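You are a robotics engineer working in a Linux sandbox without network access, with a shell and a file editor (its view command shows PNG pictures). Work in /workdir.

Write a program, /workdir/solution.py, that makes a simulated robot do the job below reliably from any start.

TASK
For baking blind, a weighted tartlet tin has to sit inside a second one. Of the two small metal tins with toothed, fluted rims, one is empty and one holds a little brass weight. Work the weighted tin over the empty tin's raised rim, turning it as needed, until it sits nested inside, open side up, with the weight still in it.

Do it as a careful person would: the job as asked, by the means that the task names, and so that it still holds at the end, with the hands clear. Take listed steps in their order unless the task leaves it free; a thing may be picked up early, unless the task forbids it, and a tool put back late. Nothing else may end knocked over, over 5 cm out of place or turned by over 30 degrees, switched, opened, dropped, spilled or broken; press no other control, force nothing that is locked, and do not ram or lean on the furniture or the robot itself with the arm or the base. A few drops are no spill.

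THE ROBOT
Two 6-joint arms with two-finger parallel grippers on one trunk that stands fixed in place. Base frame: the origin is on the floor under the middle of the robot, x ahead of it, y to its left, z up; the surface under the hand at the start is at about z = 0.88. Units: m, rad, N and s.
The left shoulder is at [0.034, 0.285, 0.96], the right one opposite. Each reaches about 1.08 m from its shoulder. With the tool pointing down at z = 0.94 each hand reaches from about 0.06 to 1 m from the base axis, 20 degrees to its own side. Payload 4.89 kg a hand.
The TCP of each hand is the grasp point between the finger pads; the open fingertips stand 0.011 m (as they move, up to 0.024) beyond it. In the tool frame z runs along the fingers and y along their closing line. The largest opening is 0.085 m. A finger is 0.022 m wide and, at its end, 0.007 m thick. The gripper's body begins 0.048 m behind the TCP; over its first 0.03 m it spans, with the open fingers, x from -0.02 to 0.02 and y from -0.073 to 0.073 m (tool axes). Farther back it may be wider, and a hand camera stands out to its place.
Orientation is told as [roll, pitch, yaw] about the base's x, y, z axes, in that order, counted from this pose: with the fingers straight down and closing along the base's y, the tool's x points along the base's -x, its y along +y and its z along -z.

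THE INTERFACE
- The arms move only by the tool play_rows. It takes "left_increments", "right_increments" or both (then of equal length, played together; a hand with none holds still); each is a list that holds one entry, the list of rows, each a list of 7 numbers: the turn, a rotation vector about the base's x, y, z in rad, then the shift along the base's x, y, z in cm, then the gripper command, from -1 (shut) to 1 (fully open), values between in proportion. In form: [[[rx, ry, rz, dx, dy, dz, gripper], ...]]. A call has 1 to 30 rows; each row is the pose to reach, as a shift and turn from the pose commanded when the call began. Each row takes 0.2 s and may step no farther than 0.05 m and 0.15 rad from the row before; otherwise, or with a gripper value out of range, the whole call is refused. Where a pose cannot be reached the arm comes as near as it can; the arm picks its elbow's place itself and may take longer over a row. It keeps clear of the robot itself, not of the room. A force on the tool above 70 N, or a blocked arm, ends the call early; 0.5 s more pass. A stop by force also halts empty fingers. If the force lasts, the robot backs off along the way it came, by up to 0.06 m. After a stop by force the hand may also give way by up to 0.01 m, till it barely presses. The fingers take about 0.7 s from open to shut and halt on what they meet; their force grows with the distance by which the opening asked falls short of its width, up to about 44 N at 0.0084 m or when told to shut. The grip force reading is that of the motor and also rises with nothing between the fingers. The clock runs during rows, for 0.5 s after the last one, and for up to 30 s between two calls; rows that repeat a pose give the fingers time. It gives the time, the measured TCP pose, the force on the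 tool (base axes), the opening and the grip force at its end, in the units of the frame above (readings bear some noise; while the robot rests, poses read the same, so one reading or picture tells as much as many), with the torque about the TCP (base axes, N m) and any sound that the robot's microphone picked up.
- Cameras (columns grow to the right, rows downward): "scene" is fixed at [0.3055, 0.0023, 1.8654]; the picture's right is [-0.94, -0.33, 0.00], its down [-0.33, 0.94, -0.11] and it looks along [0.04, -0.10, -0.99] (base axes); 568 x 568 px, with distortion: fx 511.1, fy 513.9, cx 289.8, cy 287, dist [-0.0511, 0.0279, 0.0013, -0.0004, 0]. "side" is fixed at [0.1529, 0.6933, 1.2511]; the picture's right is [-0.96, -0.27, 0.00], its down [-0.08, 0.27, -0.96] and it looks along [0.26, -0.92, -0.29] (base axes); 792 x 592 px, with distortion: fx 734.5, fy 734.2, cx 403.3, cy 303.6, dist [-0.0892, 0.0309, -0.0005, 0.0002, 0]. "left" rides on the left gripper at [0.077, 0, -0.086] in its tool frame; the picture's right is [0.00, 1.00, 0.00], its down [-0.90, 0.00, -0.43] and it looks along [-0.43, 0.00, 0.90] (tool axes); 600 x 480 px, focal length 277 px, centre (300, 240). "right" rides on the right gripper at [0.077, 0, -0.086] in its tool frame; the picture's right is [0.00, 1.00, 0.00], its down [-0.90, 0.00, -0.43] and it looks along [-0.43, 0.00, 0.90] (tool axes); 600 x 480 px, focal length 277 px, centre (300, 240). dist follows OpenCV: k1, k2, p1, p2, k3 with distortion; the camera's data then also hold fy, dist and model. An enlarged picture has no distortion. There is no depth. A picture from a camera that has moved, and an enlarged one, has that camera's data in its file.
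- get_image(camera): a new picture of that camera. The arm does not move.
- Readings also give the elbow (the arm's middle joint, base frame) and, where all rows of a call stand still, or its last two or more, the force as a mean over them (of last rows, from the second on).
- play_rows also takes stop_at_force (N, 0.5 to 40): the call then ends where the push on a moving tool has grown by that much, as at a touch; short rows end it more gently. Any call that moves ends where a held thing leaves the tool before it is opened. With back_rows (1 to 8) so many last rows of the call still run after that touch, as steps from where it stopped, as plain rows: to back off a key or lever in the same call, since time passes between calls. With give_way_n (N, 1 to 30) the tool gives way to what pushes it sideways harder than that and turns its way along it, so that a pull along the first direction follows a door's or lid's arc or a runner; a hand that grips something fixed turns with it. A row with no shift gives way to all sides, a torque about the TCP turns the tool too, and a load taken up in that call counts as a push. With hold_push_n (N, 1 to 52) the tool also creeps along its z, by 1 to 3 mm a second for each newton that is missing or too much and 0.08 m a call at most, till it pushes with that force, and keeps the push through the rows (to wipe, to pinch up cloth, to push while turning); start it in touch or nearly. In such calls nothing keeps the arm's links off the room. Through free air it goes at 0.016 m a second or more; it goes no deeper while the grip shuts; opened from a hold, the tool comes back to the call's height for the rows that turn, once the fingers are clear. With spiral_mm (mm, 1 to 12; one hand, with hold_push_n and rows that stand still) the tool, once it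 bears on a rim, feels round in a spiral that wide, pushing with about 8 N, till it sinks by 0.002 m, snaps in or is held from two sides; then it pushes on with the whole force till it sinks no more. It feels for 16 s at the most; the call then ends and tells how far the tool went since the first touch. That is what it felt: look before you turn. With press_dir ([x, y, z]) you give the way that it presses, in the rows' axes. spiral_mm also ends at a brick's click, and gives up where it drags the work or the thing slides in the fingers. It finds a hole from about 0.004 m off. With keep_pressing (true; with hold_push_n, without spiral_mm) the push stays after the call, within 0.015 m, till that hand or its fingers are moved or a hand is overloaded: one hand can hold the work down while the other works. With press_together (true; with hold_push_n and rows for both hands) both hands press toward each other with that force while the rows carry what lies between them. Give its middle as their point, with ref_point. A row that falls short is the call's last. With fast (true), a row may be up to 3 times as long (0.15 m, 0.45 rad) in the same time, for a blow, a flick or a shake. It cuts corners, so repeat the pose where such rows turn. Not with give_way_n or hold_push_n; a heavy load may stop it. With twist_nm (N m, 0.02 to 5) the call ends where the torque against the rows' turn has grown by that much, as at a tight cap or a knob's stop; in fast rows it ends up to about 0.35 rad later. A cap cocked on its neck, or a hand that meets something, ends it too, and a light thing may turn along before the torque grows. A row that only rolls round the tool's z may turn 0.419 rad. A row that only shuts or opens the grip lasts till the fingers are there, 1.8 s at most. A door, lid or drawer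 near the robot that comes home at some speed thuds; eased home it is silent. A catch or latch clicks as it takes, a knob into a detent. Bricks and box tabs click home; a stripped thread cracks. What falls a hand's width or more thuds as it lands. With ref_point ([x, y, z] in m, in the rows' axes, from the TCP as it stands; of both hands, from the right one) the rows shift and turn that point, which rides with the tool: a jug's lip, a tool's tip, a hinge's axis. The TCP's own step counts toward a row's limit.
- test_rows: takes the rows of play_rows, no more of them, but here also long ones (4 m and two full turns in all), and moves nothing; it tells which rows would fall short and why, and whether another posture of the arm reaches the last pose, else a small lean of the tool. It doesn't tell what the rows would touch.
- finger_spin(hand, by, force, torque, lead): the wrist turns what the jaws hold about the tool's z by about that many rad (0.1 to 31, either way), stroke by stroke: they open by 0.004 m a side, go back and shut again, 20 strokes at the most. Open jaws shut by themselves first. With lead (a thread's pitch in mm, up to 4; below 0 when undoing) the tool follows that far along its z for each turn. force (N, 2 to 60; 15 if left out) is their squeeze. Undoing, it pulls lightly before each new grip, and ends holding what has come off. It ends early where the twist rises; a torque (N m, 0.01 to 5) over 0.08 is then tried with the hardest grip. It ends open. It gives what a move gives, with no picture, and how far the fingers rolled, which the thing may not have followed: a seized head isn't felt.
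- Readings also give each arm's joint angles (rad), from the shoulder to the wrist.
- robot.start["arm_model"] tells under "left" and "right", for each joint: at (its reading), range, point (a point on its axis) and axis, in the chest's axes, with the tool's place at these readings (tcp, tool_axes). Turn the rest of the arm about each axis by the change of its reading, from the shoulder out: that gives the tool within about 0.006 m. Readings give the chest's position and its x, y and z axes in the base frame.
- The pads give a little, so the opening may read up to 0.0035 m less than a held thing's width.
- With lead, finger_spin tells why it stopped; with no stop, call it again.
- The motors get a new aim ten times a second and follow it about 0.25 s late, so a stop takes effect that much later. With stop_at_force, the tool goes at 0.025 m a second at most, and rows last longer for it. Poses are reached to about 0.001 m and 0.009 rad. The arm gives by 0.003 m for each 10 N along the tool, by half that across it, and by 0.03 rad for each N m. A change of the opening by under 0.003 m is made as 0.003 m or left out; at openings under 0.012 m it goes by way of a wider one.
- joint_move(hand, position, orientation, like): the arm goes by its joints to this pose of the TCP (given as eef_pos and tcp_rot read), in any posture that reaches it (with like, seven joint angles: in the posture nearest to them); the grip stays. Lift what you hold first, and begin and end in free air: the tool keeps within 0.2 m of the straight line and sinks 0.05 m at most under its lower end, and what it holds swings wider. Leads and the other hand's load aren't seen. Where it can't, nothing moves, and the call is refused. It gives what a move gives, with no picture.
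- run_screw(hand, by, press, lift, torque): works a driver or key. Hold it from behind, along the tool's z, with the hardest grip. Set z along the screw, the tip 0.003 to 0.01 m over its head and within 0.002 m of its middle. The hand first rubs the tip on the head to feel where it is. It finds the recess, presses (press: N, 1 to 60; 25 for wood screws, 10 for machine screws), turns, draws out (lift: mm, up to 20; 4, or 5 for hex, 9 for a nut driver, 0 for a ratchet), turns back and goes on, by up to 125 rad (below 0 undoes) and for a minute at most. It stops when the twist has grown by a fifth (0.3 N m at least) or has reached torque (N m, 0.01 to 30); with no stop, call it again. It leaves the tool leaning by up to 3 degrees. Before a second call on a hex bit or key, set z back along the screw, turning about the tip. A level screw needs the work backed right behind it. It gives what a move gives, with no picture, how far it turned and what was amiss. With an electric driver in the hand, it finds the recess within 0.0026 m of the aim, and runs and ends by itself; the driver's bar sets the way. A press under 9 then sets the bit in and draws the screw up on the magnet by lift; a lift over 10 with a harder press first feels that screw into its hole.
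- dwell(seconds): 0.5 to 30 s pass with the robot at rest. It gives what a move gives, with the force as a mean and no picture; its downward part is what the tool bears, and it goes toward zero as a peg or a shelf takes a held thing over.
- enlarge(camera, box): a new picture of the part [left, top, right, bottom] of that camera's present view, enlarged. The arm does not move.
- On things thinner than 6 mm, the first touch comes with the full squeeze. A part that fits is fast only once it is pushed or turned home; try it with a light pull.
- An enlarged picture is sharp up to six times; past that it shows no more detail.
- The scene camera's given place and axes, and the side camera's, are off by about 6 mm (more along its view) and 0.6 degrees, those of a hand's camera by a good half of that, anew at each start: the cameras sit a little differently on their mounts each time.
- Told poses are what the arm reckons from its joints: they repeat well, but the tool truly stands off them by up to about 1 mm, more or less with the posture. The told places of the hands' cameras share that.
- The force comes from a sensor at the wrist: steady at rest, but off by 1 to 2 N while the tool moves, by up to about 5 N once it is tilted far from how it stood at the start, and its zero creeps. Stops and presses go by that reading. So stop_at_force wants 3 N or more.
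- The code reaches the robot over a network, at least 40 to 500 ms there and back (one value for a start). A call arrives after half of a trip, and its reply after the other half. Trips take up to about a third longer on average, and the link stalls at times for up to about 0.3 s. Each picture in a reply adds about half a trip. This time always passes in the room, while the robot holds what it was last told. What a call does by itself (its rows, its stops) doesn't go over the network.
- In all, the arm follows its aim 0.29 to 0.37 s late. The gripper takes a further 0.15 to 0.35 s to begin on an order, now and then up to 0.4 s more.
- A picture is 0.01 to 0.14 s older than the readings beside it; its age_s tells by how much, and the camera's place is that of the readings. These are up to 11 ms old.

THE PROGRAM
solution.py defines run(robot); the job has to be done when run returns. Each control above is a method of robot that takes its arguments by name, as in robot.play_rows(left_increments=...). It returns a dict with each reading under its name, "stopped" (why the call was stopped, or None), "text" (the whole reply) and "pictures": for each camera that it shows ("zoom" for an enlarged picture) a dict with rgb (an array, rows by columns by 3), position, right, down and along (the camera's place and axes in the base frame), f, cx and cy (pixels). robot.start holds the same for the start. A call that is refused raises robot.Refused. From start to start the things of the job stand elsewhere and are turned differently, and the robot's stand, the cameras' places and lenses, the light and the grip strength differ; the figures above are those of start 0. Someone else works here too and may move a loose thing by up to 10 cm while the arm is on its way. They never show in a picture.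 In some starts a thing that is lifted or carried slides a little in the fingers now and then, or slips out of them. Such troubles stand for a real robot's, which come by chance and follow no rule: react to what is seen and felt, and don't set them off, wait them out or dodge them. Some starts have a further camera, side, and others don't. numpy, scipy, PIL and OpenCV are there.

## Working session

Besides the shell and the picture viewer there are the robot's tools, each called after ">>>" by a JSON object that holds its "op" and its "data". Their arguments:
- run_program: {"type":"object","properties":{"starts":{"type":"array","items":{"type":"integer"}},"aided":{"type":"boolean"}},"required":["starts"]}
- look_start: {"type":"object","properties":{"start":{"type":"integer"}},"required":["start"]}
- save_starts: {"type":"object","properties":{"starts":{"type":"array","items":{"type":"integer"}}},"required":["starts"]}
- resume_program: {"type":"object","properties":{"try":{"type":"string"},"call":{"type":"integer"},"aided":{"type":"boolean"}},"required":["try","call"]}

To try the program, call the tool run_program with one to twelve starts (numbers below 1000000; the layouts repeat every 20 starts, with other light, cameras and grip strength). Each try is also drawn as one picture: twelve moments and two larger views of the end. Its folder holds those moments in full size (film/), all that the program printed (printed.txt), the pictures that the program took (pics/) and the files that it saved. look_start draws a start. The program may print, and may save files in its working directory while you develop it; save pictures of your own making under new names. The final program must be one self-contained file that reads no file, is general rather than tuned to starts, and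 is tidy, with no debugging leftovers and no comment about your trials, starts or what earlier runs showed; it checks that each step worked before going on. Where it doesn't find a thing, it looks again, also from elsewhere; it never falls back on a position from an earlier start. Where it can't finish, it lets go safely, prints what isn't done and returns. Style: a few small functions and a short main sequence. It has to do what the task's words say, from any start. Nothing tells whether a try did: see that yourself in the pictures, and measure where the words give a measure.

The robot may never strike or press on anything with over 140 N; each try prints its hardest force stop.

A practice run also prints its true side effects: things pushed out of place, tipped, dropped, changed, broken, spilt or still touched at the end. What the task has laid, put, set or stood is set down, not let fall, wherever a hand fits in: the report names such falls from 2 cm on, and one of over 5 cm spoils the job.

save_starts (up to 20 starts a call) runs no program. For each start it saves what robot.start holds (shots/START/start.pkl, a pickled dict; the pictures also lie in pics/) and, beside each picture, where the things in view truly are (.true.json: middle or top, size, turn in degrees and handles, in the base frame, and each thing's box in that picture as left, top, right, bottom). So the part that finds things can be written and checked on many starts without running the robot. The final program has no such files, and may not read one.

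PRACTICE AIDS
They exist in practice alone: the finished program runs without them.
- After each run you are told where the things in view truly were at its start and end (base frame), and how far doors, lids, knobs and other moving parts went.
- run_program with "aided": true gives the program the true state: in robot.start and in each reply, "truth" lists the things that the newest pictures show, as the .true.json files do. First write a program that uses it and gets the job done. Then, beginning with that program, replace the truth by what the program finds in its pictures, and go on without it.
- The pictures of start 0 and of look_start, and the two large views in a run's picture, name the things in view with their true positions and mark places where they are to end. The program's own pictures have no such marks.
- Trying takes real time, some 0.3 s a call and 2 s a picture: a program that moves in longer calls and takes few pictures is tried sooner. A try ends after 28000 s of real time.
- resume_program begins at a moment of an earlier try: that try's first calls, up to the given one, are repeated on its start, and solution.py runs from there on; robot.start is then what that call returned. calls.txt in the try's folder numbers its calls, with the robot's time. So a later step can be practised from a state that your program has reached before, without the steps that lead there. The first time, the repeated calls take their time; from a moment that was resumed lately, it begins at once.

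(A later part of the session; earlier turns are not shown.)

```bash
cd /workdir && cat main.py
```

```text
"""Nest the tartlet tin that holds the brass weight in the empty one."""

from dataclasses import dataclass, replace

import cv2
import numpy as np
from numpy.lib.stride_tricks import sliding_window_view
from scipy.ndimage import map_coordinates
from scipy.optimize import minimize
from scipy.spatial.transform import Rotation

UP = np.array([0.0, 0.0, 1.0])
TABLE = 0.88               # rough height of the worktop

TIN_HEIGHT = 0.016
RIM_RADIUS = 0.0323        # of the rim's inner edge; the teeth stand out from this by TOOTH
RIM_WIDTH = 0.0006
TOOTH = 0.0013
PITCH = np.radians(30)     # from tooth to tooth
NEST_RISE = 0.011          # a nested tin's rim lies this far over the outer tin's

WIDEST = 0.085             # openings of the jaws
OPEN = 0.076
GAUGE = 0.063              # between the tin's narrow and its wide way
SQUEEZE = 0.051

TIP_REACH = 0.0199         # fingertips beyond the TCP while they hold a tin
TIP_CORNER = 0.0106        # half the width of a fingertip
GRIP_DEPTH = 0.007         # fingertips under the rim: they must stay over the outer tin
LEANS = np.radians([0, 15, 20, 25, 30])

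SKIM = 0.005               # heights of the hold over a standing tin's rim
CROSS = 0.022
NEAR = 0.035
HIGH = 0.07

ATTEMPTS = 8


class Trouble(Exception):
    """A step did not work."""


# ---------------------------------------------------------------- seeing

@dataclass
class Tin:
    centre: np.ndarray     # middle of the rim
    phase: float           # direction of one tooth
    tilt: np.ndarray       # rotation vector from level
    weighted: bool = False

    def axes(self, yaw):
        return Rotation.from_rotvec(self.tilt) * level(yaw)

    def teeth_near(self, heading):
        """The directions of the two teeth next to a heading, the nearer first."""
        off = (self.phase - heading) % PITCH
        return [heading + turn for turn in sorted((off, off - PITCH), key=abs)]

    def outline(self, grow=0.0):
        return self.centre + self.axes(self.phase).apply(rim((np.arange(192) + 0.5) / 16, grow))


def rim(teeth, grow=0.0):
    """Points of a level rim about the origin, so many teeth on from the x axis."""
    radius = RIM_RADIUS + grow + TOOTH * (np.abs(4 * (teeth % 1) - 2) - 1)
    return np.column_stack([radius * np.cos(teeth * PITCH), radius * np.sin(teeth * PITCH), 0 * teeth])


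def level(yaw):
    return Rotation.from_rotvec(yaw * UP)


def apart(a, b):
    return np.linalg.norm((a - b)[:2])


def bearing(a, b):
    return np.arctan2(b[1] - a[1], b[0] - a[0])


def on_table(spot):
    """About where the middle of a rim lies when its tin stands at a spot."""
    return np.r_[spot[:2], TABLE + TIN_HEIGHT]


def best_of(scored):
    return max(scored, key=lambda pair: pair[0])[1]


def project(pic, points):
    rel = points - pic["position"]
    depth = np.maximum(rel @ pic["along"], 1e-3)
    x, y = rel @ pic["right"] / depth, rel @ pic["down"] / depth
    k1, k2, p1, p2, k3 = pic.get("dist", np.zeros(5))
    r2 = np.minimum(x * x + y * y, 1.0)
    gain = 1 + r2 * (k1 + r2 * (k2 + r2 * k3))
    u = x * gain + 2 * p1 * x * y + p2 * (r2 + 2 * x * x)
    v = y * gain + 2 * p2 * x * y + p1 * (r2 + 2 * y * y)
    return np.stack([pic["cx"] + pic["f"] * u, pic["cy"] + pic.get("fy", pic["f"]) * v], -1)


def slope(layer):
    along_y, along_x = np.gradient(cv2.GaussianBlur(layer, (0, 0), 0.9))
    return along_x + 1j * along_y


class TopView:
    """A picture redrawn on the level plane through centre: columns along x, rows along y.

    Its edges are complex numbers of length 0 to 1 at twice their direction, so that either contrast counts.
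    """

    def __init__(self, pic, centre, half, cell, cover=None):
        self.eye, self.centre, self.cell, self.n = pic["position"], centre, cell, int(half / cell)
        x, y = np.meshgrid(*[np.arange(-self.n, self.n + 1) * cell] * 2)
        self.points = centre + np.dstack([x, y, 0 * x])
        pixels = project(pic, self.points).astype(np.float32)
        self.seen = ((pixels > 1) & (pixels < np.array(pic["rgb"].shape[1::-1]) - 2)).all(-1)
        if cover:
            self.seen &= ~self.inside(cover.outline(0.0015))
        rgb = cv2.GaussianBlur(pic["rgb"].astype(np.float32), (0, 0), 0.6)
        logs = np.log(10 + cv2.remap(rgb, pixels, None, cv2.INTER_LINEAR, borderMode=cv2.BORDER_REPLICATE))
        self.warmth = logs[..., 0] - logs[..., 2]      # low on tin, high on wood and brass
        self.warming = slope(1.5 * self.warmth)
        squares = np.array([slope(logs.mean(-1)), self.warming]) ** 2
        self.edges = -self.seen.astype(float) * squares.sum(0) / (abs(squares).sum(0) + 0.025 ** 2)

    def hits(self, points):
        """Where the lines of sight to points meet the plane."""
        rays = points - self.eye
        return self.eye + rays * (self.centre[2] - self.eye[2]) / rays[..., 2:]

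    def cells(self, points):
        return (self.hits(points) - self.centre)[..., :2] / self.cell + self.n

    def inside(self, outline):
        blank = np.zeros(self.seen.shape, np.uint8)
        return cv2.fillPoly(blank, np.int32([self.cells(outline).round()]), 1) > 0

    def sample(self, layer, points):
        return map_coordinates(layer, self.cells(points).T[::-1], order=1)

    def agreement(self, outline):
        """For each point of an outline, how well an edge runs along it (up to 1)."""
        direction = np.angle(np.gradient(self.cells(outline) @ [1, 1j]))
        return np.real(self.sample(self.edges, outline) * np.exp(-2j * direction))


def grey_rings(pic, count=5):
    """The places that look most like a grey ring of a tin's size on warmer ground."""
    view = TopView(pic, on_table([0.6, 0]), 0.7, 0.002)
    x, y = np.meshgrid(*[np.arange(-21, 22) * view.cell] * 2)
    radius, sector = np.hypot(x, y), np.arctan2(y, x) // (np.pi / 4) % 8
    contrast = []
    for k in range(8):
        wall, ground = [(sector == k) & (abs(radius - r) < 0.004) for r in (0.026, 0.038)]
        contrast.append(cv2.filter2D(view.warmth, -1, ground / ground.sum() - wall / wall.sum()))
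    score = np.sort(np.minimum(contrast, 0.6), 0)[1:6].mean(0) * view.seen
    peaks = (score == cv2.dilate(score, np.ones((25, 25)))) & (score > 0.05)
    return view.points[peaks][np.argsort(-score[peaks])[:count]]


def stroke_maps(view, count, shrink):
    """For each of count directions, a smaller map of where an edge runs that way for half a tooth.

    An edge that is warmer on its inner side belongs to a shadow and does not count.
    """
    maps = []
    for way in np.exp(2j * np.pi * np.arange(count) / count):
        end = np.round([10 * way.real, 10 * way.imag]).astype(int)
        stroke = cv2.line(np.zeros((21, 21)), (10 - end).tolist(), (10 + end).tolist(), 1)
        shadow = np.clip(np.imag(view.warming / way) / 0.02, 0, 1)
        along = cv2.filter2D(np.real(view.edges / way ** 2) * (1 - shadow), -1, stroke / stroke.sum())
        maps.append(cv2.blur(cv2.dilate(np.maximum(along, 0), np.ones((3, 3))), (3, 3))[::shrink, ::shrink])
    return np.float32(maps)


def match_rims(view, tilts, shrink=4, span=22):
    """Slide the toothed outline over a view at many heights, turns and tilts; give the best few matches."""
    height = view.eye[2] - view.centre[2]
    steps = round(0.7 / height)
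    nearers = np.arange(-steps, steps + 1) * 0.025
    poses = np.array([(*tilt, phase, nearer) for tilt in tilts for phase in np.arange(6) * PITCH / 6 for nearer in nearers])
    axes = Rotation.from_rotvec(poses[:, :3]) * level(poses[:, 3:4])
    corners = rim(np.arange(25) / 2) @ axes.inv().as_matrix() + poses[:, 4:, None] * (view.eye - view.centre)
    corners = view.cells(view.centre + corners) / shrink
    directions = np.round(np.angle(np.diff(corners, axis=1) @ [1, 1j]) * 24 / np.pi).astype(int) % 48
    middles = np.round((corners[:, 1:] + corners[:, :-1]) / 2).astype(int).clip(0, 2 * view.n // shrink)
    strokes = np.pad(stroke_maps(view, 48, shrink), [(0, 0), (span, span), (span, span)])
    windows = sliding_window_view(strokes, (2 * span + 1,) * 2, axis=(1, 2))
    peaks = [cv2.minMaxLoc(windows[d, m[:, 1], m[:, 0]].sum(0)) for d, m in zip(directions, middles)]
    scores, shifts = np.array([peak[1] for peak in peaks]), np.array([peak[3] for peak in peaks]) - span
    middles += shifts[:, None]
    for _ in range(4):
        best = scores.argmax()
        scores[abs(middles - middles[best]).max((1, 2)) <= 2] = -1
        spot = view.centre + np.r_[shifts[best], 0] * shrink * view.cell
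        yield Tin(spot + poses[best, 4] * (view.eye - spot), poses[best, 3], poses[best, :3])


def tilts_to_try(view):
    """Tilts in steps that the outline can tell apart: the flatter the view, the finer."""
    slant = apart(view.eye, view.centre) / (view.eye[2] - view.centre[2])
    step = 0.07 / max(slant, 1.1)
    return [(a * step, b * step, 0) for a in range(-9, 10) for b in range(-9, 10) if np.hypot(a, b) <= 9]


def refine_rim(view, tin, freedoms, edges):
    """Fit the first so many of x, y, turn, distance and the two tilts; give the score and the tin."""
    def varied(q):
        q = np.pad(q, (0, 6 - len(q)))
        centre = tin.centre + 0.0005 * np.r_[q[:2], 0] + 0.012 * q[3] * (view.eye - tin.centre)
        return Tin(centre, tin.phase + 0.03 * q[2], tin.tilt + 0.03 * np.r_[q[4:], 0])

    def misfit(q):
        return -np.mean([view.agreement(varied(q).outline(grow)) for grow in edges])

    options = {"initial_simplex": np.eye(freedoms + 1, freedoms), "xatol": 0.02, "fatol": 1e-4}
    best = minimize(misfit, np.zeros(freedoms), method="Nelder-Mead", options=options)
    return -best.fun, varied(best.x)


def polish_rim(pic, tin, cover):
    """Fit both edges of the rim at a fine scale, which tells its size and so its distance."""
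    view = TopView(pic, tin.centre, 0.05, 0.00015, cover)
    starts = [replace(tin, centre=tin.centre + nearer * (view.eye - tin.centre)) for nearer in (-0.012, 0, 0.012)]
    return best_of(refine_rim(view, start, 4 if cover else 6, (0, RIM_WIDTH)) for start in starts)


def fit_tin(pic, spot, cover):
    """The tin at a spot of a close picture, or None. It may stand partly under another tin, cover."""
    view = TopView(pic, spot, 0.062, 0.0003, cover)
    matches = match_rims(view, [(0, 0, 0)] if cover else tilts_to_try(view))
    tin = best_of(refine_rim(view, match, 4 if cover else 6, [0]) for match in matches)
    shown = view.sample(view.seen.astype(float), tin.outline()) > 0.5
    bowl = view.warmth[view.inside(tin.outline(-0.002)) & view.seen]
    if shown.mean() < (0.2 if cover else 0.7) or not bowl.size:
        return None
    greyer = view.sample(view.warmth, tin.outline(0.0015)) - view.sample(view.warmth, tin.outline(-0.001))
    DBG(f"fit sh{shown.mean():.2f} s{view.agreement(tin.outline())[shown].mean():.2f} g{np.median(greyer[shown]):.2f} b{np.mean(bowl > np.median(bowl) + 0.45):.3f} cov{bool(cover):d}", tin, pic, spot, cover)
    if view.agreement(tin.outline())[shown].mean() < 0.6 or np.median(greyer[shown]) < 0.1:
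        return None
    tin = polish_rim(pic, tin, cover)
    DBG("fine", tin)
    if cover:
        tin.centre = view.hits(tin.centre)
        DBG("slid", tin)
    tin.weighted = not cover and np.mean(bowl > np.median(bowl) + 0.45) > 0.015
    return tin


class Camera:
    def __init__(self, robot, name):
        self.robot, self.name = robot, name

    def shift(self):
        """How far the camera truly stands from its told place."""
        return np.zeros(3)

    def picture(self, box=None):
        if box is None:
            pic = self.robot.get_image(camera=self.name)["pictures"][self.name]
        else:
            pic = self.robot.enlarge(camera=self.name, box=box)["pictures"]["zoom"]
        return {**pic, "position": pic["position"] + self.shift()}

    def examine(self, pic, spot, cover):
        """The tin that an enlarged picture shows at a spot, or None."""
        pixels = project(pic, Tin(spot, 0, np.zeros(3)).outline(0.024))
        box = np.clip([pixels.min(0), pixels.max(0)], 0, pic["rgb"].shape[1::-1]).astype(int)
        if min(box[1] - box[0]) < 16:
            return None
        return fit_tin(self.picture(box.ravel().tolist()), spot, cover)

    def find(self, weighted, spot=None, cover=None):
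        """The weighted or the empty tin, or None. Looks at the spot first, then everywhere in view."""
        pic = self.picture()

        def spots():
            if spot is not None:
                yield spot
            yield from grey_rings(pic)

        tins = (self.examine(pic, each, cover) for each in spots())
        return next((tin for tin in tins if tin and tin.weighted == weighted), None)


# ---------------------------------------------------------------- moving

class Hand(Camera):
    """An arm with its camera. Poses are those of the hold: the middle of a rim in the jaws."""

    def __init__(self, robot, name):
        super().__init__(robot, name)
        self.reading = robot.start
        self.base = np.add(robot.start["chest position"], robot.start["arm_model"][name]["point"][0])
        self.opening = OPEN
        self.mount_error = np.zeros(3)
        self.plan(0.0, 0.0)

    @property
    def tcp(self):
        return np.array(self.reading[f"{self.name}_eef_pos"])

    @property
    def tool(self):
        return Rotation.from_euler("xyz", self.reading[f"{self.name}_tcp_rot"])

    @property
    def axes(self):
        return self.tool * self.tool_in_hold.inv()

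    @property
    def yaw(self):
        return self.axes.as_euler("xyz")[2]

    @property
    def centre(self):
        return self.tcp - self.axes.apply(self.tcp_in_hold)

    @property
    def holding(self):
        halted = self.reading[f"{self.name}_finger_gap"] > self.opening + 0.0015
        return halted and self.reading[f"{self.name}_grip_force"] > 4

    def shift(self):
        return self.tool.apply(self.mount_error)

    def plan(self, heading, lean):
        """Plan the hold with the fingers leaning toward a heading, which lengthens the reach."""
        self.heading, self.lean = heading, lean
        self.tool_in_hold = Rotation.from_euler("y", -lean)
        corner = TIP_CORNER * np.sin(lean)
        self.tcp_in_hold = np.array([-corner / 2, 0, TIP_REACH * np.cos(lean) + corner - GRIP_DEPTH])

    def adopt(self, tin):
        """Take the hold to be where the held tin is seen."""
        axes = tin.axes(tin.teeth_near(self.yaw)[0])
        self.tool_in_hold = axes.inv() * self.tool
        self.tcp_in_hold = axes.inv().apply(self.tcp - tin.centre)

    def way_to(self, centre, axes):
        turn = axes * self.tool_in_hold * self.tool.inv()
        return np.r_[turn.as_rotvec(), centre + axes.apply(self.tcp_in_hold) - self.tcp]

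    def rows(self, ways):
        jaws = 2 * self.opening / WIDEST - 1
        return {f"{self.name}_increments": [[np.r_[way[:3], 100 * way[3:], jaws].tolist() for way in ways]]}

    def reaches(self, poses):
        reply = self.robot.test_rows(**self.rows([self.way_to(*pose) for pose in poses]))
        return "fall short" not in reply["text"]

    def play(self, ways, **options):
        self.reading = self.robot.play_rows(**self.rows(ways), **options)
        return self.reading["stopped"]

    def glide(self, way, step, **options):
        count = min(29, 1 + int(max(np.linalg.norm(way[:3]) / 0.12, np.linalg.norm(way[3:]) / step)))
        return self.play(np.outer(np.r_[1:count + 1, count] / count, way), **options)

    def move(self, centre, axes=None, step=0.035, within=0.004):
        axes = self.axes if axes is None else axes
        for _ in range(3):
            stopped = self.glide(self.way_to(centre, axes), step)
            miss = np.linalg.norm(self.centre - centre)
            DBG(f"miss {(1000 * (self.centre - centre)).round(1)}") if within < 0.004 else None
            if stopped or miss < within:
                break
        if stopped or miss > 0.004:
            raise Trouble(stopped or f"the {self.name} hand fell short")

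    def lower(self, centre, step=0.0015):
        """Go gently down to a place; tell whether something was touched on the way."""
        return bool(self.glide(self.way_to(centre, self.axes), step, stop_at_force=3))

    def jaws(self, opening):
        """Set the opening; tell whether the jaws then hold something."""
        self.opening = opening
        self.play([np.zeros(6)])
        return self.holding

    def park(self):
        """Go up and out to this arm's side, clear of the other arm and of the scene camera's view."""
        spot = np.array([0.45, self.base[1], TABLE + 0.28])
        if self.centre[2] < TABLE + 0.15:
            self.move(self.centre + NEAR * UP, step=0.012)
            self.move(np.r_[(0.85 * self.centre + 0.15 * spot)[:2], TABLE + 0.2])
        self.plan(0.0, 0.0)
        self.move(spot, level(0.0))


# ---------------------------------------------------------------- the job

def find_both(camera):
    weighted = camera.find(True)
    return weighted, weighted and camera.find(False, on_table(weighted.centre), cover=weighted)


def survey(scene, hands):
    """Both tins, as the scene camera shows them or else the hands' cameras from over the worktop."""
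    for hand in sorted(hands, key=lambda hand: hand.centre[2]):
        hand.park()
    weighted, empty = find_both(scene)
    spots = [np.array([x, y, 0]) for x in (0.4, 0.65, 0.9) for y in (0.12, -0.12)]
    for spot in [weighted.centre] + spots if weighted else spots:
        if empty:
            break
        hand = min(hands, key=lambda hand: apart(hand.base, spot))
        hand.move(on_table(0.85 * spot + 0.15 * hand.base) + 0.22 * UP)
        weighted, empty = find_both(hand)
        hand.park()
    if not empty:
        raise Trouble("no camera shows both the tin with the weight in it and the empty one")
    return weighted, empty


def stances(hand, spots):
    """The headings and leans that a hand might work with, each after its rank."""
    far = max(spots, key=lambda spot: apart(spot, hand.base))
    for lean in LEANS:
        easy = bearing(hand.base, far) if lean else 0.0
        turn = (bearing(*spots) - easy + np.pi / 2) % np.pi - np.pi / 2 if apart(*spots) < WIDEST else 0.0
        for short in range(1 + int(abs(turn) / 0.2)):
            rank = short, not hand.mount_error.any(), lean, apart(far, hand.base)
            yield rank, hand, easy + turn - np.sign(turn) * 0.2 * short, lean


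def choose_hand(hands, weighted, empty):
    """A hand that reaches both tins with little lean, headed so that no finger comes between close tins."""
    spots = on_table(weighted.centre), on_table(empty.centre)
    options = [stance for hand in hands for stance in stances(hand, spots)]
    for _, hand, heading, lean in sorted(options, key=lambda stance: stance[0]):
        hand.plan(heading, lean)
        if hand.reaches([(spot + height * UP, level(heading + turn))
                         for spot in spots for turn in (-PITCH, PITCH) for height in (HIGH + 0.01, -0.01)]):
            DBG(f"hand {hand.name} lean {np.degrees(lean):.0f} heading {np.degrees(heading):.0f} short {_[0]}")
            return hand
    raise Trouble("neither hand reaches both tins")


def see_weighted(hand, spot):
    tin = hand.find(True, spot)
    if tin is None:
        raise Trouble("the hand's camera does not show the tin with the weight in it")
    return tin


def see_empty(hand, spot, weighted):
    tin = hand.find(False, spot, cover=weighted)
    if tin is None:
        raise Trouble("the hand's camera does not show the empty tin")
    return tin


def see_held(hand):
    """The tin in the jaws; the hold follows it where it has slid."""
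    tin = see_weighted(hand, hand.centre) if hand.holding else None
    if tin is None or np.linalg.norm(tin.centre - hand.centre) > 0.015:
        raise Trouble("the weighted tin has left the jaws")
    hand.adopt(tin)
    if hand.tool_in_hold.apply(UP)[2] < np.cos(LEANS[-1] + 0.1):
        raise Trouble("the weighted tin hangs askew in the jaws")
    return tin


def calibrate(hand, tin):
    """Learn how the camera sits on the hand, by turning and tipping the hand over the standing tin."""
    equations, sights = [], []
    for roll, turn in ((0, PITCH), (0.35, 0), (0, -PITCH), (-0.35, 0)):
        axes = Rotation.from_euler("xz", [roll, hand.heading + turn])
        hand.move(tin.centre + axes.apply(HIGH * UP), axes)
        tin = see_weighted(hand, tin.centre)
        equations.append(np.hstack([np.eye(3), -hand.tool.as_matrix()]))
        sights.append(tin.centre)
    solution, misfit = np.linalg.lstsq(np.vstack(equations), np.hstack(sights), rcond=None)[:2]
    tin.centre = solution[:3]
    DBG(f"calib {(1000 * solution[3:]).round(1)} misfit {1000 * np.sqrt(misfit.sum()):.1f}", tin)
    if misfit.sum() > 0.003 ** 2:
        raise Trouble("the looks at the weighted tin do not agree")
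    hand.mount_error = solution[3:]
    return tin


def approach(hand, tin, yaw):
    """Bring the open jaws just over the weighted tin, square to the tooth at yaw, following it if it is moved."""
    for _ in range(4):
        pitch, roll, yaw = tin.axes(tin.teeth_near(yaw)[0]).as_euler("yxz")
        axes = Rotation.from_euler("yxz", [0 if hand.lean else pitch, roll, yaw])
        goal = tin.centre + axes.apply(NEAR * UP)
        if np.linalg.norm(goal - hand.centre) < 0.003 and (axes * hand.axes.inv()).magnitude() < 0.04:
            return tin
        hand.move(goal, axes)
        tin = see_weighted(hand, tin.centre)
    raise Trouble("the weighted tin does not stay in one place")


def look_closely(hand, weighted, empty):
    """Both tins as the hand's camera shows them from just above."""
    hand.move(on_table(weighted.centre) + HIGH * UP, level(hand.heading))
    weighted = see_weighted(hand, on_table(weighted.centre) + 0.005 * UP)
    if not hand.mount_error.any():
        weighted = calibrate(hand, weighted)
    hand.move(empty.centre + HIGH * UP, level(hand.heading))
    empty = see_empty(hand, empty.centre, weighted)
    hand.move(weighted.centre + HIGH * UP)
    return weighted, empty


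def grip(hand, tin):
    """Take the weighted tin across its narrow way, which the jaws find at every second tooth."""
    for yaw in tin.teeth_near(hand.heading):
        tin = approach(hand, tin, yaw)
        up = hand.axes.apply(UP)
        hand.move(tin.centre + 0.009 * up, step=0.01)
        if hand.lower(tin.centre - 0.002 * up):
            raise Trouble("the fingers met something beside the weighted tin")
        if not hand.jaws(GAUGE):
            hand.move(tin.centre)
            if hand.jaws(SQUEEZE):
                return tin
        hand.jaws(OPEN)
        hand.move(tin.centre + NEAR * up, step=0.012)
    raise Trouble("the jaws found no firm hold on the rim")


def carry(hand, empty, home):
    """Skim the held tin over the worktop to the empty one, and lift it just over the rim."""
    hand.move(hand.centre + SKIM * UP, step=0.003)
    if apart(hand.centre, empty.centre) > WIDEST:
        beside = empty.centre + level(bearing(empty.centre, hand.centre)).apply([WIDEST, 0, 0])
        hand.move(np.r_[beside[:2], hand.centre[2]], level(empty.teeth_near(hand.heading)[0]), step=0.02)
    hand.move(np.r_[hand.centre[:2], home[2] + CROSS], step=0.006)
    see_held(hand)


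def align(hand, empty, home):
    """Move the held tin until it is seen right over the empty one, tooth over tooth."""
    yaw = hand.heading
    for _ in range(4):
        yaw, spot = empty.teeth_near(yaw)[0], np.r_[empty.centre[:2], home[2]]
        hand.move(spot + CROSS * UP, level(yaw), step=0.015)
        empty = see_empty(hand, spot, see_held(hand))
        if apart(hand.centre, empty.centre) < 0.005:
            return empty
    raise Trouble("the empty tin does not stay in one place")


def seat(hand, empty):
    """Lower the held tin into the empty one, tooth over tooth, work it home under a light push and let go."""
    goal = empty.centre + NEST_RISE * UP
    hand.move(goal + 0.008 * UP, level(empty.teeth_near(hand.yaw)[0]), step=0.003, within=0.0007)
    if not hand.lower(goal - 0.005 * UP, 0.001) or not hand.holding:
        raise Trouble("the weighted tin did not come to rest in the empty one")
    DBG(f"touch {(1000 * (hand.centre - goal)).round(1)}")
    beats, fade = np.arange(1, 17), np.r_[np.linspace(1, 0, 14), 0, 0]
    rub = np.column_stack([0 * beats, 0 * beats, 0.04 * np.sin(0.7 * beats),
                           0.0012 * np.sin(beats), 0.0012 * np.cos(beats), 0 * beats])
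    hand.play(rub * fade[:, None], hold_push_n=5, press_dir=[0, 0, -1])
    DBG(f"rubbed {(1000 * (hand.centre - goal)).round(1)}")
    if hand.centre[2] > goal[2] + 0.005:
        raise Trouble("the weighted tin stays on the empty one's rim")
    hand.jaws(OPEN)


def check_nested(hand, empty):
    hand.move(hand.centre + NEAR * UP, step=0.012)
    tin = see_weighted(hand, empty.centre + NEST_RISE * UP)
    empty = see_empty(hand, empty.centre, tin)
    DBG(f"final {(1000 * (tin.centre - empty.centre)).round(1)} tilt {np.degrees(np.linalg.norm(tin.tilt)):.1f} turn {np.degrees(tin.teeth_near(empty.phase)[0] - empty.phase):.1f}")
    if np.linalg.norm(tin.centre - empty.centre - NEST_RISE * UP) > 0.003 or np.linalg.norm(tin.tilt) > 0.07:
        raise Trouble("the weighted tin does not sit squarely in the empty one")


def withdraw(hand, homes):
    """Put a tin that is still held back where it stood, open the jaws and take the hand away."""
    hand.plan(hand.heading, hand.lean)
    if hand.holding and homes:
        over = homes[0] + (CROSS + SKIM) * UP
        hand.move(np.r_[hand.centre[:2], over[2]], step=0.008)
        hand.move(over, level(hand.heading), step=0.02)
        hand.lower(homes[0] - 0.008 * UP)
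    hand.jaws(OPEN)
    hand.park()


def attempt(scene, hands, homes):
    weighted, empty = survey(scene, hands)
    hand = choose_hand(hands, weighted, empty)
    try:
        weighted, empty = look_closely(hand, weighted, empty)
        homes.append(grip(hand, weighted).centre)
        carry(hand, empty, homes[0])
        empty = align(hand, empty, homes[0])
        seat(hand, empty)
        check_nested(hand, empty)
    finally:
        withdraw(hand, homes)


def run(robot):
    scene, hands, homes = Camera(robot, "scene"), [Hand(robot, "left"), Hand(robot, "right")], []
    for _ in range(ATTEMPTS):
        try:
            attempt(scene, hands, homes)
            print("Done: the weighted tin sits nested in the empty one.")
            return
        except (Trouble, robot.Refused) as trouble:
            print(f"Trouble: {trouble}")
    print("Not done: the weighted tin is not nested in the empty one.")
```

```bash
cd /workdir && cat build.sh devtail.py keep.py drop.py ed.py sm.py lg.sh; ls runs | tail -30
```

```text
#!/bin/bash
# dev: with logger; final: without
if [ "$1" = final ]; then grep -v '^ *DBG(' main.py > solution.py; else cat main.py devtail.py $2 > solution.py; fi
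python3 -m py_compile solution.py


import pickle
_run = run
_LOG, _FITS, _TRUE = [], [], {}
def DBG(s, tin=None, pic=None, spot=None, cover=None):
    if tin is not None:
        s += f" {(1000*tin.centre).round(1)} ph{np.degrees(tin.phase) % 30:.1f} t{np.degrees(tin.tilt[:2]).round(1)}"
        T = _TRUE.get('tins')
        if T:
            mid = tin.centre - tin.axes(0).apply(0.0068 * UP)
            t = min(T, key=lambda t: np.linalg.norm(mid - t['centre']))
            e = 1000 * (mid - t['centre'])
            if np.linalg.norm(e) < 45: s += f" ERR {e.round(1)} tt{t['tilt']}"
    if pic is not None and _TRUE.get('keep'):
        _FITS.append(dict(pic={**pic, 'rgb': cv2.imencode('.png', pic['rgb'])[1]}, spot=spot, cover=cover and (cover.centre, cover.phase, cover.tilt), truth=_TRUE.get('tins'), line=s, n=_TRUE['n']))
    _LOG.append('   ' + s)
class _Proxy:
    def __init__(s, r): s.r = r; s.start = r.start; s.Refused = r.Refused; s.n = 0; s.last = None
    def __getattr__(s, k):
        f = getattr(s.r, k)
        def g(**kw):
            o = f(**kw); s.n += 1; _TRUE['n'] = s.n
            line = f"{s.n} {k} {kw.get('camera','')}"
            if k == 'play_rows':
                h = 'left' if 'left_increments' in kw else 'right'
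                line = f"{s.n} {h[0]} t{o['time_s']} {o[h+'_eef_pos']} r{np.degrees(o[h+'_tcp_rot']).round(0)} Fz{o[h+'_force'][2]} g{o[h+'_finger_gap']}/{o[h+'_grip_force']} {' '.join(a[:4] for a in kw if 'incr' not in a)} {(o['stopped'] or '')[11:60]}"
                ex = [l for l in o['text'].split('\n') if not l.startswith(('left', 'right', 'chest', 'time', 'stopped'))]
                if ex: line += f' EXTRA {ex}'
            if 'truth' in o:
                T = o['truth']; T = T['things'] if isinstance(T, dict) else T
                tins = [t for t in T if 'tartlet' in t['name']]
                if tins: _TRUE['tins'] = tins
                t = ' '.join(f"({t['centre'][0]*1000:.0f},{t['centre'][1]*1000:.0f},{t['centre'][2]*1000:.0f} y{t['yaw']:.0f} t{t['tilt']})" for t in T if 'tartlet' in t['name'] or 'twenty' in t['name'])
                if t != s.last and t.count('(') == 3: line += '\n      TRUE ' + t; s.last = t
            _LOG.append(line)
            return o
        return g
def run(robot):
    global print
    import builtins
    def print(s): _LOG.append('PRINT ' + s); (None if _TRUE.get('quiet') else builtins.print(s[:100]))
    try: _run(_Proxy(robot))
    finally:
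        open('log.txt', 'w').write('\n'.join(_LOG) + '\n')
        if _FITS: pickle.dump(_FITS, open('fits.pkl', 'wb'))
_TRUE['keep'] = _TRUE['quiet'] = True
ATTEMPTS = 5
_TRUE['keep'] = _TRUE['quiet'] = True
ATTEMPTS = 14
_seat = seat
_OFFS = [8, 14, 22, 32, 42, 50, 58]
def seat(hand, empty):
    if not _OFFS: return _seat(hand, empty)
    d = _OFFS.pop(0) / 1000
    hand.move(hand.centre + level(bearing(empty.centre, _TRUE['home'])).apply([d, 0, 0]), step=0.015)
    hand.jaws(OPEN)
    hand.move(hand.centre + 0.02 * UP)
    raise Trouble(f"DROP {d}")
_align = align
def align(hand, empty, home):
    _TRUE['home'] = home
    return _align(hand, empty, home)
s=open('/workdir/main.py').read()
def rep(a,b):
    global s
    assert s.count(a)==1,(s.count(a),a)
    s=s.replace(a,b)
def block(a,b,new):
    global s
    i=s.index(a); s=s[:i]+new+s[s.index(b,i+1):]
def save(): open('/workdir/main.py','w').write(s)
import sys,re
for run in sys.argv[1:]:
    print('==',run); last=''; hand=''; n=0
    for l in open(f'/workdir/runs/{run}/log.txt'):
        l=l.strip()
        if l[:1].isdigit(): n=l.split()[0]
        if l.startswith('TRUE'): last=l[5:]
        if l.startswith('hand '): hand=re.sub(r'hand (.)\w+ lean (\S+) heading (\S+) short (\S+)',r'\1\2/\3/\4',l)
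        if l.startswith('PRINT'): print(n,hand,l[6:].replace('Trouble: ','').replace('the ','')[:48],last); hand=''
#!/bin/bash
# compact log: drops picture calls and fits of non-tins
grep -v -E 'get_image|enlarge|test_rows' runs/$1/log.txt | awk '!(/^   (fit|fine|slid)/ && !/ERR/)' | sed -E 's/ +/ /g; s/\[ /[/g; s/ \]/]/g; s/\.( |\])/\1/g' | cut -c1-150
008_start8
008_start9
009_start21
009_start25
010_start0
011_start0
012_start0
013_start21
013_start25
013_start26
013_start37
014_start21
014_start25
014_start41
014_start57
015_start26
015_start37
015_start41
016_start101
016_start117
016_start121
016_start137
016_start157
016_start177
016_start197
016_start217
016_start61
016_start77
016_start81
016_start97
```

```bash
cd /workdir && ./lg.sh 016_start177 | grep -E '^[0-9]+ [lr] |hand|PRINT' | head -40; ls runs/016_start177; sed -n 1,40p runs/016_start177/calls.txt | cut -c1-260
```

```text
1 r t2.4 [0.4497, -0.4199, 1.173] r[0 0 0] Fz-0.5 g0.0763/0.1 
2 l t4.7 [0.4498, 0.42, 1.1731] r[0 0 0] Fz-0.2 g0.0763/0.1 
 hand right lean 15 heading 18 short 0
13 r t19.1 [0.8035, 0.0992, 0.9805] r[-0 -15 18] Fz-0.2 g0.0763/0.1 
16 r t24.0 [0.8181, 0.1099, 0.9784] r[0 -15 48] Fz-0.1 g0.0763/0.1 
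19 r t29.2 [0.8228, 0.0853, 0.974] r[21 -14 13] Fz-0.7 g0.0763/0.0 
22 r t34.5 [0.8162, 0.1113, 0.9805] r[-0 -15 -11] Fz-0.2 g0.0763/0.1 
25 r t39.8 [0.8092, 0.1253, 0.9751] r[-14 -16 12] Fz0.3 g0.0763/0.1 
26 r t41.0 [0.8084, 0.1285, 0.9741] r[-17 -16 18] Fz0.4 g0.0763/0.1 
27 r t41.9 [0.8073, 0.1302, 0.9736] r[-19 -15 21] Fz0.4 g0.0763/0.0 
28 r t42.9 [0.8073, 0.1302, 0.9738] r[-19 -15 21] Fz0.5 g0.0763/0.1 
29 r t44.0 [0.8061, 0.1293, 0.9845] r[-19 -15 21] Fz0.2 g0.0763/0.0 
30 r t45.2 [0.8049, 0.128, 0.9925] r[-19 -15 21] Fz0.2 g0.0763/0.1 
31 r t46.1 [0.805, 0.1276, 0.9956] r[-19 -16 21] Fz0.7 g0.0763/0.0 
PRINT Trouble: the right hand fell short
32 r t47.3 [0.8035, 0.1267, 1.007] r[-19 -16 21] Fz0.0 g0.0763/0.1 
33 r t48.2 [0.8028, 0.1253, 1.0114] r[-19 -16 21] Fz0.2 g0.0763/0.1 
34 r t49.2 [0.803, 0.1259, 1.0139] r[-19 -16 21] Fz0.4 g0.0763/0.1 
PRINT Trouble: the right hand fell short
35 r t50.3 [0.8012, 0.1244, 1.025] r[-19 -17 21] Fz-0.1 g0.0763/0.1 
36 r t51.5 [0.8002, 0.1227, 1.0322] r[-19 -17 21] Fz0.1 g0.0763/0.0 
37 r t52.5 [0.8001, 0.1227, 1.0349] r[-18 -17 21] Fz-0.3 g0.0763/0.2 
PRINT Trouble: the right hand fell short
38 r t53.6 [0.7984, 0.1211, 1.0462] r[-18 -17 22] Fz0.3 g0.0763/0.0 
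39 r t54.6 [0.7974, 0.1206, 1.05] r[-18 -17 22] Fz-0.5 g0.0763/0.0 
40 r t55.5 [0.7971, 0.1203, 1.0532] r[-18 -17 22] Fz0.1 g0.0763/0.0 
PRINT Trouble: the right hand fell short
41 r t60.4 [0.4502, -0.4194, 1.1733] r[-0 -0 0] Fz0.1 g0.0763/0.1 
42 l t61.5 [0.45, 0.4199, 1.1731] r[0 0 0] Fz-0.6 g0.0763/0.1 
 hand right lean 15 heading 18 short 0
52 r t74.4 [0.8034, 0.0996, 0.9805] r[-0 -15 19] Fz0.4 g0.0763/0.0 
55 r t79.2 [0.8177, 0.11, 0.9786] r[0 -15 48] Fz-0.4 g0.0763/0.1 
58 r t84.2 [0.8231, 0.0848, 0.9739] r[21 -14 13] Fz0.0 g0.0763/0.0 
61 r t89.3 [0.8163, 0.1114, 0.9796] r[0 -15 -12] Fz-0.1 g0.0763/0.1 
64 r t93.6 [0.8106, 0.1235, 0.9755] r[-12 -16 9] Fz0.5 g0.0763/0.1 
65 r t94.8 [0.8079, 0.128, 0.9748] r[-16 -16 17] Fz0.2 g0.0763/0.0 
66 r t95.9 [0.8079, 0.13, 0.9737] r[-18 -15 20] Fz0.4 g0.0763/0.0 
67 r t96.9 [0.8079, 0.1299, 0.9732] r[-18 -15 20] Fz0.1 g0.0763/0.0 
68 r t98.0 [0.8061, 0.1288, 0.9841] r[-18 -16 20] Fz-0.1 g0.0763/0.0 
69 r t99.2 [0.8058, 0.1276, 0.9918] r[-18 -16 20] Fz0.1 g0.0763/0.0 
calls.txt
film
film.png
fits.pkl
log.txt
pics
printed.txt
solution.py
1 2.4 s play_rows
2 4.7 s play_rows
3 4.8 s get_image
4 5.5 s enlarge
5 7.4 s enlarge
6 9.6 s get_image
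7 9.8 s enlarge
8 11.4 s enlarge
9 12.7 s enlarge
10 14.2 s test_rows
11 14.3 s test_rows
12 14.3 s test_rows
13 19.1 s play_rows
14 19.2 s get_image
15 19.3 s enlarge
16 24.0 s play_rows
17 24.1 s get_image
18 24.2 s enlarge
19 29.2 s play_rows
20 29.3 s get_image
21 29.4 s enlarge
22 34.5 s play_rows
23 34.6 s get_image
24 34.8 s enlarge
25 39.8 s play_rows
26 41.0 s play_rows
27 41.9 s play_rows
28 42.9 s play_rows
29 44.0 s play_rows
30 45.2 s play_rows
31 46.1 s play_rows
32 47.3 s play_rows
33 48.2 s play_rows
34 49.2 s play_rows
35 50.3 s play_rows
36 51.5 s play_rows
37 52.5 s play_rows
38 53.6 s play_rows
39 54.6 s play_rows
40 55.5 s play_rows
```

```bash
cd /workdir && for d in runs/0*; do if [ -f $d/log.txt ]; then n=$(grep -c -i -E 'leaves|left the|slipped' $d/log.txt); if [ $n -gt 0 ]; then echo "$d $n"; fi; fi; done | tr '\n' ';'; echo; ls runs | wc -l; grep -h -i -B3 -A3 -E 'leaves|left the|slipped' runs/016_start117/log.txt | cut -c1-200 | head -20
```

```text
runs/009_start21 3;runs/011_start0 1;runs/012_start0 1;runs/013_start21 6;runs/013_start25 2;runs/016_start117 2;
46
48 r t75.2 [0.8114, 0.1057, 0.9112] r[ -0. -15.  45.] Fz0.9 g0.0572/26.7  
49 r t76.5 [0.8116, 0.1059, 0.9158] r[ -0. -15.  45.] Fz0.0 g0.0572/26.4  
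      TRUE (813,107,894 y165 t0) (943,-124,889 y-34 t0) (813,107,898 y135 t0)
50 r t78.4 [0.8721, -0.002, 0.9152] r[ -0. -15.  32.] Fz0.3 g0.0604/0.4  row 7 (right hand): the held thing left the tool;
      TRUE (861,28,889 y154 t0) (943,-124,889 y-34 t0) (869,20,893 y125 t0)
51 r t79.8 [0.8721, -0.0021, 0.9155] r[ -0. -15.  32.] Fz0.4 g0.0756/0.0  
52 r t81.3 [0.8719, -0.002, 0.9501] r[ -0. -15.  32.] Fz0.2 g0.0756/0.1  
53 r t83.2 [0.8083, -0.0644, 1.0949] r[ -0. -15.  32.] Fz0.2 g0.0756/0.0  
54 r t87.2 [0.4499, -0.4197, 1.1731] r[ 0.  0. -0.] Fz0.0 g0.0756/0.1  
PRINT Trouble: stopped in row 7 (right hand): the held thing left the tool; the commanded pose is now the measured one
55 l t88.3 [0.4501, 0.4198, 1.1729] r[0. 0. 0.] Fz-0.2 g0.0764/0.1  
56 r t89.4 [0.4501, -0.4197, 1.1731] r[ 0.  0. -0.] Fz0.1 g0.0756/0.0  
57 get_image scene
```

```bash
cd /workdir && python3 sm.py 015_start26 015_start37 015_start41 | cut -c1-200
```

```text
== 015_start26
55 r0/0/0 DROP 0.008 (282,-198,900 y119 t18) (280,-201,889 y177 t0) (275,-210,900 y92 t18)
103 r0/-74/0 hand's camera does not show tin with weight in i (352,101,900 y118 t10) (352,99,889 y-179 t0) (348,89,901 y93 t10)
141 r0/-12/0 DROP 0.014 (346,99,901 y124 t26) (353,100,889 y179 t0) (359,101,899 y78 t26)
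179 r0/1/0 DROP 0.022 (344,101,907 y115 t56) (353,99,889 y179 t0) (364,105,896 y96 t90)
244  no camera shows both tin with weight in it and e (344,101,907 y115 t56) (353,99,889 y179 t0) (364,105,896 y96 t90)
310  no camera shows both tin with weight in it and e (344,101,907 y115 t56) (353,99,889 y179 t0) (364,105,896 y96 t90)
378  no camera shows both tin with weight in it and e (344,101,907 y115 t56) (353,99,889 y179 t0) (364,105,896 y96 t90)
443  no camera shows both tin with weight in it and e (344,101,907 y115 t56) (353,99,889 y179 t0) (364,105,896 y96 t90)
510  no camera shows both tin with weight in it and e (344,101,907 y115 t56) (353,99,889 y179 t0) (364,105,896 y96 t90)
575  no camera shows both tin with weight in it and e (344,101,907 y115 t56) (353,99,889 y179 t0) (364,105,896 y96 t90)
640  no camera shows both tin with weight in it and e (344,101,907 y115 t56) (353,99,889 y179 t0) (364,105,896 y96 t90)
709  no camera shows both tin with weight in it and e (344,101,907 y115 t56) (353,99,889 y179 t0) (364,105,896 y96 t90)
774  no camera shows both tin with weight in it and e (344,101,907 y115 t56) (353,99,889 y179 t0) (364,105,896 y96 t90)
834  no camera shows both tin with weight in it and e (344,101,907 y115 t56) (353,99,889 y179 t0) (364,105,896 y96 t90)
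834  Not done: weighted tin is not nested in empty on (344,101,907 y115 t56) (353,99,889 y179 t0) (364,105,896 y96 t90)
== 015_start37
67 r15/19/0 DROP 0.008 (937,-120,901 y144 t23) (942,-124,889 y-33 t0) (949,-128,899 y124 t23)
126 r30/-23/2 hand's camera does not show empty tin (937,-120,901 y144 t23) (942,-124,889 y-33 t0) (949,-128,899 y124 t23)
185 r30/-24/2 hand's camera does not show empty tin (937,-120,901 y144 t23) (942,-124,889 y-33 t0) (949,-128,899 y124 t23)
267 r20/-14/3 weighted tin hangs askew in jaws (805,108,889 y167 t0) (942,-123,889 y-33 t0) (812,108,893 y150 t0)
320 r15/19/0 DROP 0.014 (937,-119,901 y141 t26) (942,-123,889 y-33 t0) (947,-127,899 y136 t26)
368 r30/-27/2 hand's camera does not show empty tin (937,-119,901 y141 t26) (942,-123,889 y-33 t0) (947,-127,899 y136 t26)
431 r25/-25/2 hand's camera does not show tin with weight in i (805,110,889 y155 t0) (942,-123,889 y-33 t0) (813,106,893 y156 t0)
485 r15/19/0 DROP 0.022 (929,-104,907 y147 t0) (942,-123,889 y-33 t0) (937,-108,911 y147 t0)
602 r25/-18/4 DROP 0.032 (920,-88,899 y-170 t31) (943,-123,889 y-33 t0) (912,-71,896 y128 t59)
696 r20/-14/4 right hand fell short (920,-88,899 y-170 t31) (943,-123,889 y-33 t0) (912,-71,896 y128 t59)
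699  right hand fell short (920,-88,899 y-170 t31) (943,-123,889 y-33 t0) (912,-71,896 y128 t59)
702  right hand fell short (920,-88,899 y-170 t31) (943,-123,889 y-33 t0) (912,-71,896 y128 t59)
705  right hand fell short (920,-88,899 y-170 t31) (943,-123,889 y-33 t0) (912,-71,896 y128 t59)
799 r20/-15/4 right hand fell short (920,-88,899 y-170 t31) (943,-123,889 y-33 t0) (912,-71,896 y128 t59)
799  Not done: weighted tin is not nested in empty on (920,-88,899 y-170 t31) (943,-123,889 y-33 t0) (912,-71,896 y128 t59)
== 015_start41
69 r25/24/0 DROP 0.008 (943,-30,901 y150 t23) (947,-33,889 y-150 t0) (955,-37,899 y106 t23)
84  right hand fell short (943,-30,901 y150 t23) (947,-33,889 y-150 t0) (955,-37,899 y106 t23)
144 r30/8/1 hand's camera does not show tin with weight in i (883,25,900 y120 t14) (885,25,889 y-179 t0) (895,22,901 y84 t14)
220 l15/-34/0 DROP 0.014 (878,31,903 y151 t30) (884,24,889 y-177 t0) (884,21,900 y172 t30)
316 l15/-42/0 hand's camera does not show tin with weight in i (881,36,903 y142 t32) (884,26,889 y179 t0) (886,25,900 y162 t32)
390 l20/-66/0 hand's camera does not show empty tin (881,36,903 y142 t32) (884,26,889 y179 t0) (886,25,900 y162 t32)
481 l15/-60/0 weighted tin does not stay in one place (881,36,903 y142 t32) (884,26,889 y179 t0) (886,25,900 y162 t32)
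550 l20/-66/0 hand's camera does not show empty tin (881,36,903 y142 t32) (884,26,889 y179 t0) (886,25,900 y162 t32)
628 l25/-70/0 hand's camera does not show empty tin (881,36,903 y142 t32) (884,26,889 y179 t0) (886,25,900 y162 t32)
701 l25/-69/0 hand's camera does not show empty tin (881,36,903 y142 t32) (884,26,889 y179 t0) (886,25,900 y162 t32)
776 l20/-66/0 hand's camera does not show empty tin (881,36,903 y142 t32) (884,26,889 y179 t0) (886,25,900 y162 t32)
852 l20/-66/0 hand's camera does not show empty tin (881,36,903 y142 t32) (884,26,889 y179 t0) (886,25,900 y162 t32)
927 l25/-68/0 hand's camera does not show empty tin (881,36,903 y142 t32) (884,26,889 y179 t0) (886,25,900 y162 t32)
995 l20/-66/0 hand's camera does not show empty tin (881,36,903 y142 t32) (884,26,889 y179 t0) (886,25,900 y162 t32)
995  Not done: weighted tin is not nested in empty on (881,36,903 y142 t32) (884,26,889 y179 t0) (886,25,900 y162 t32)
```

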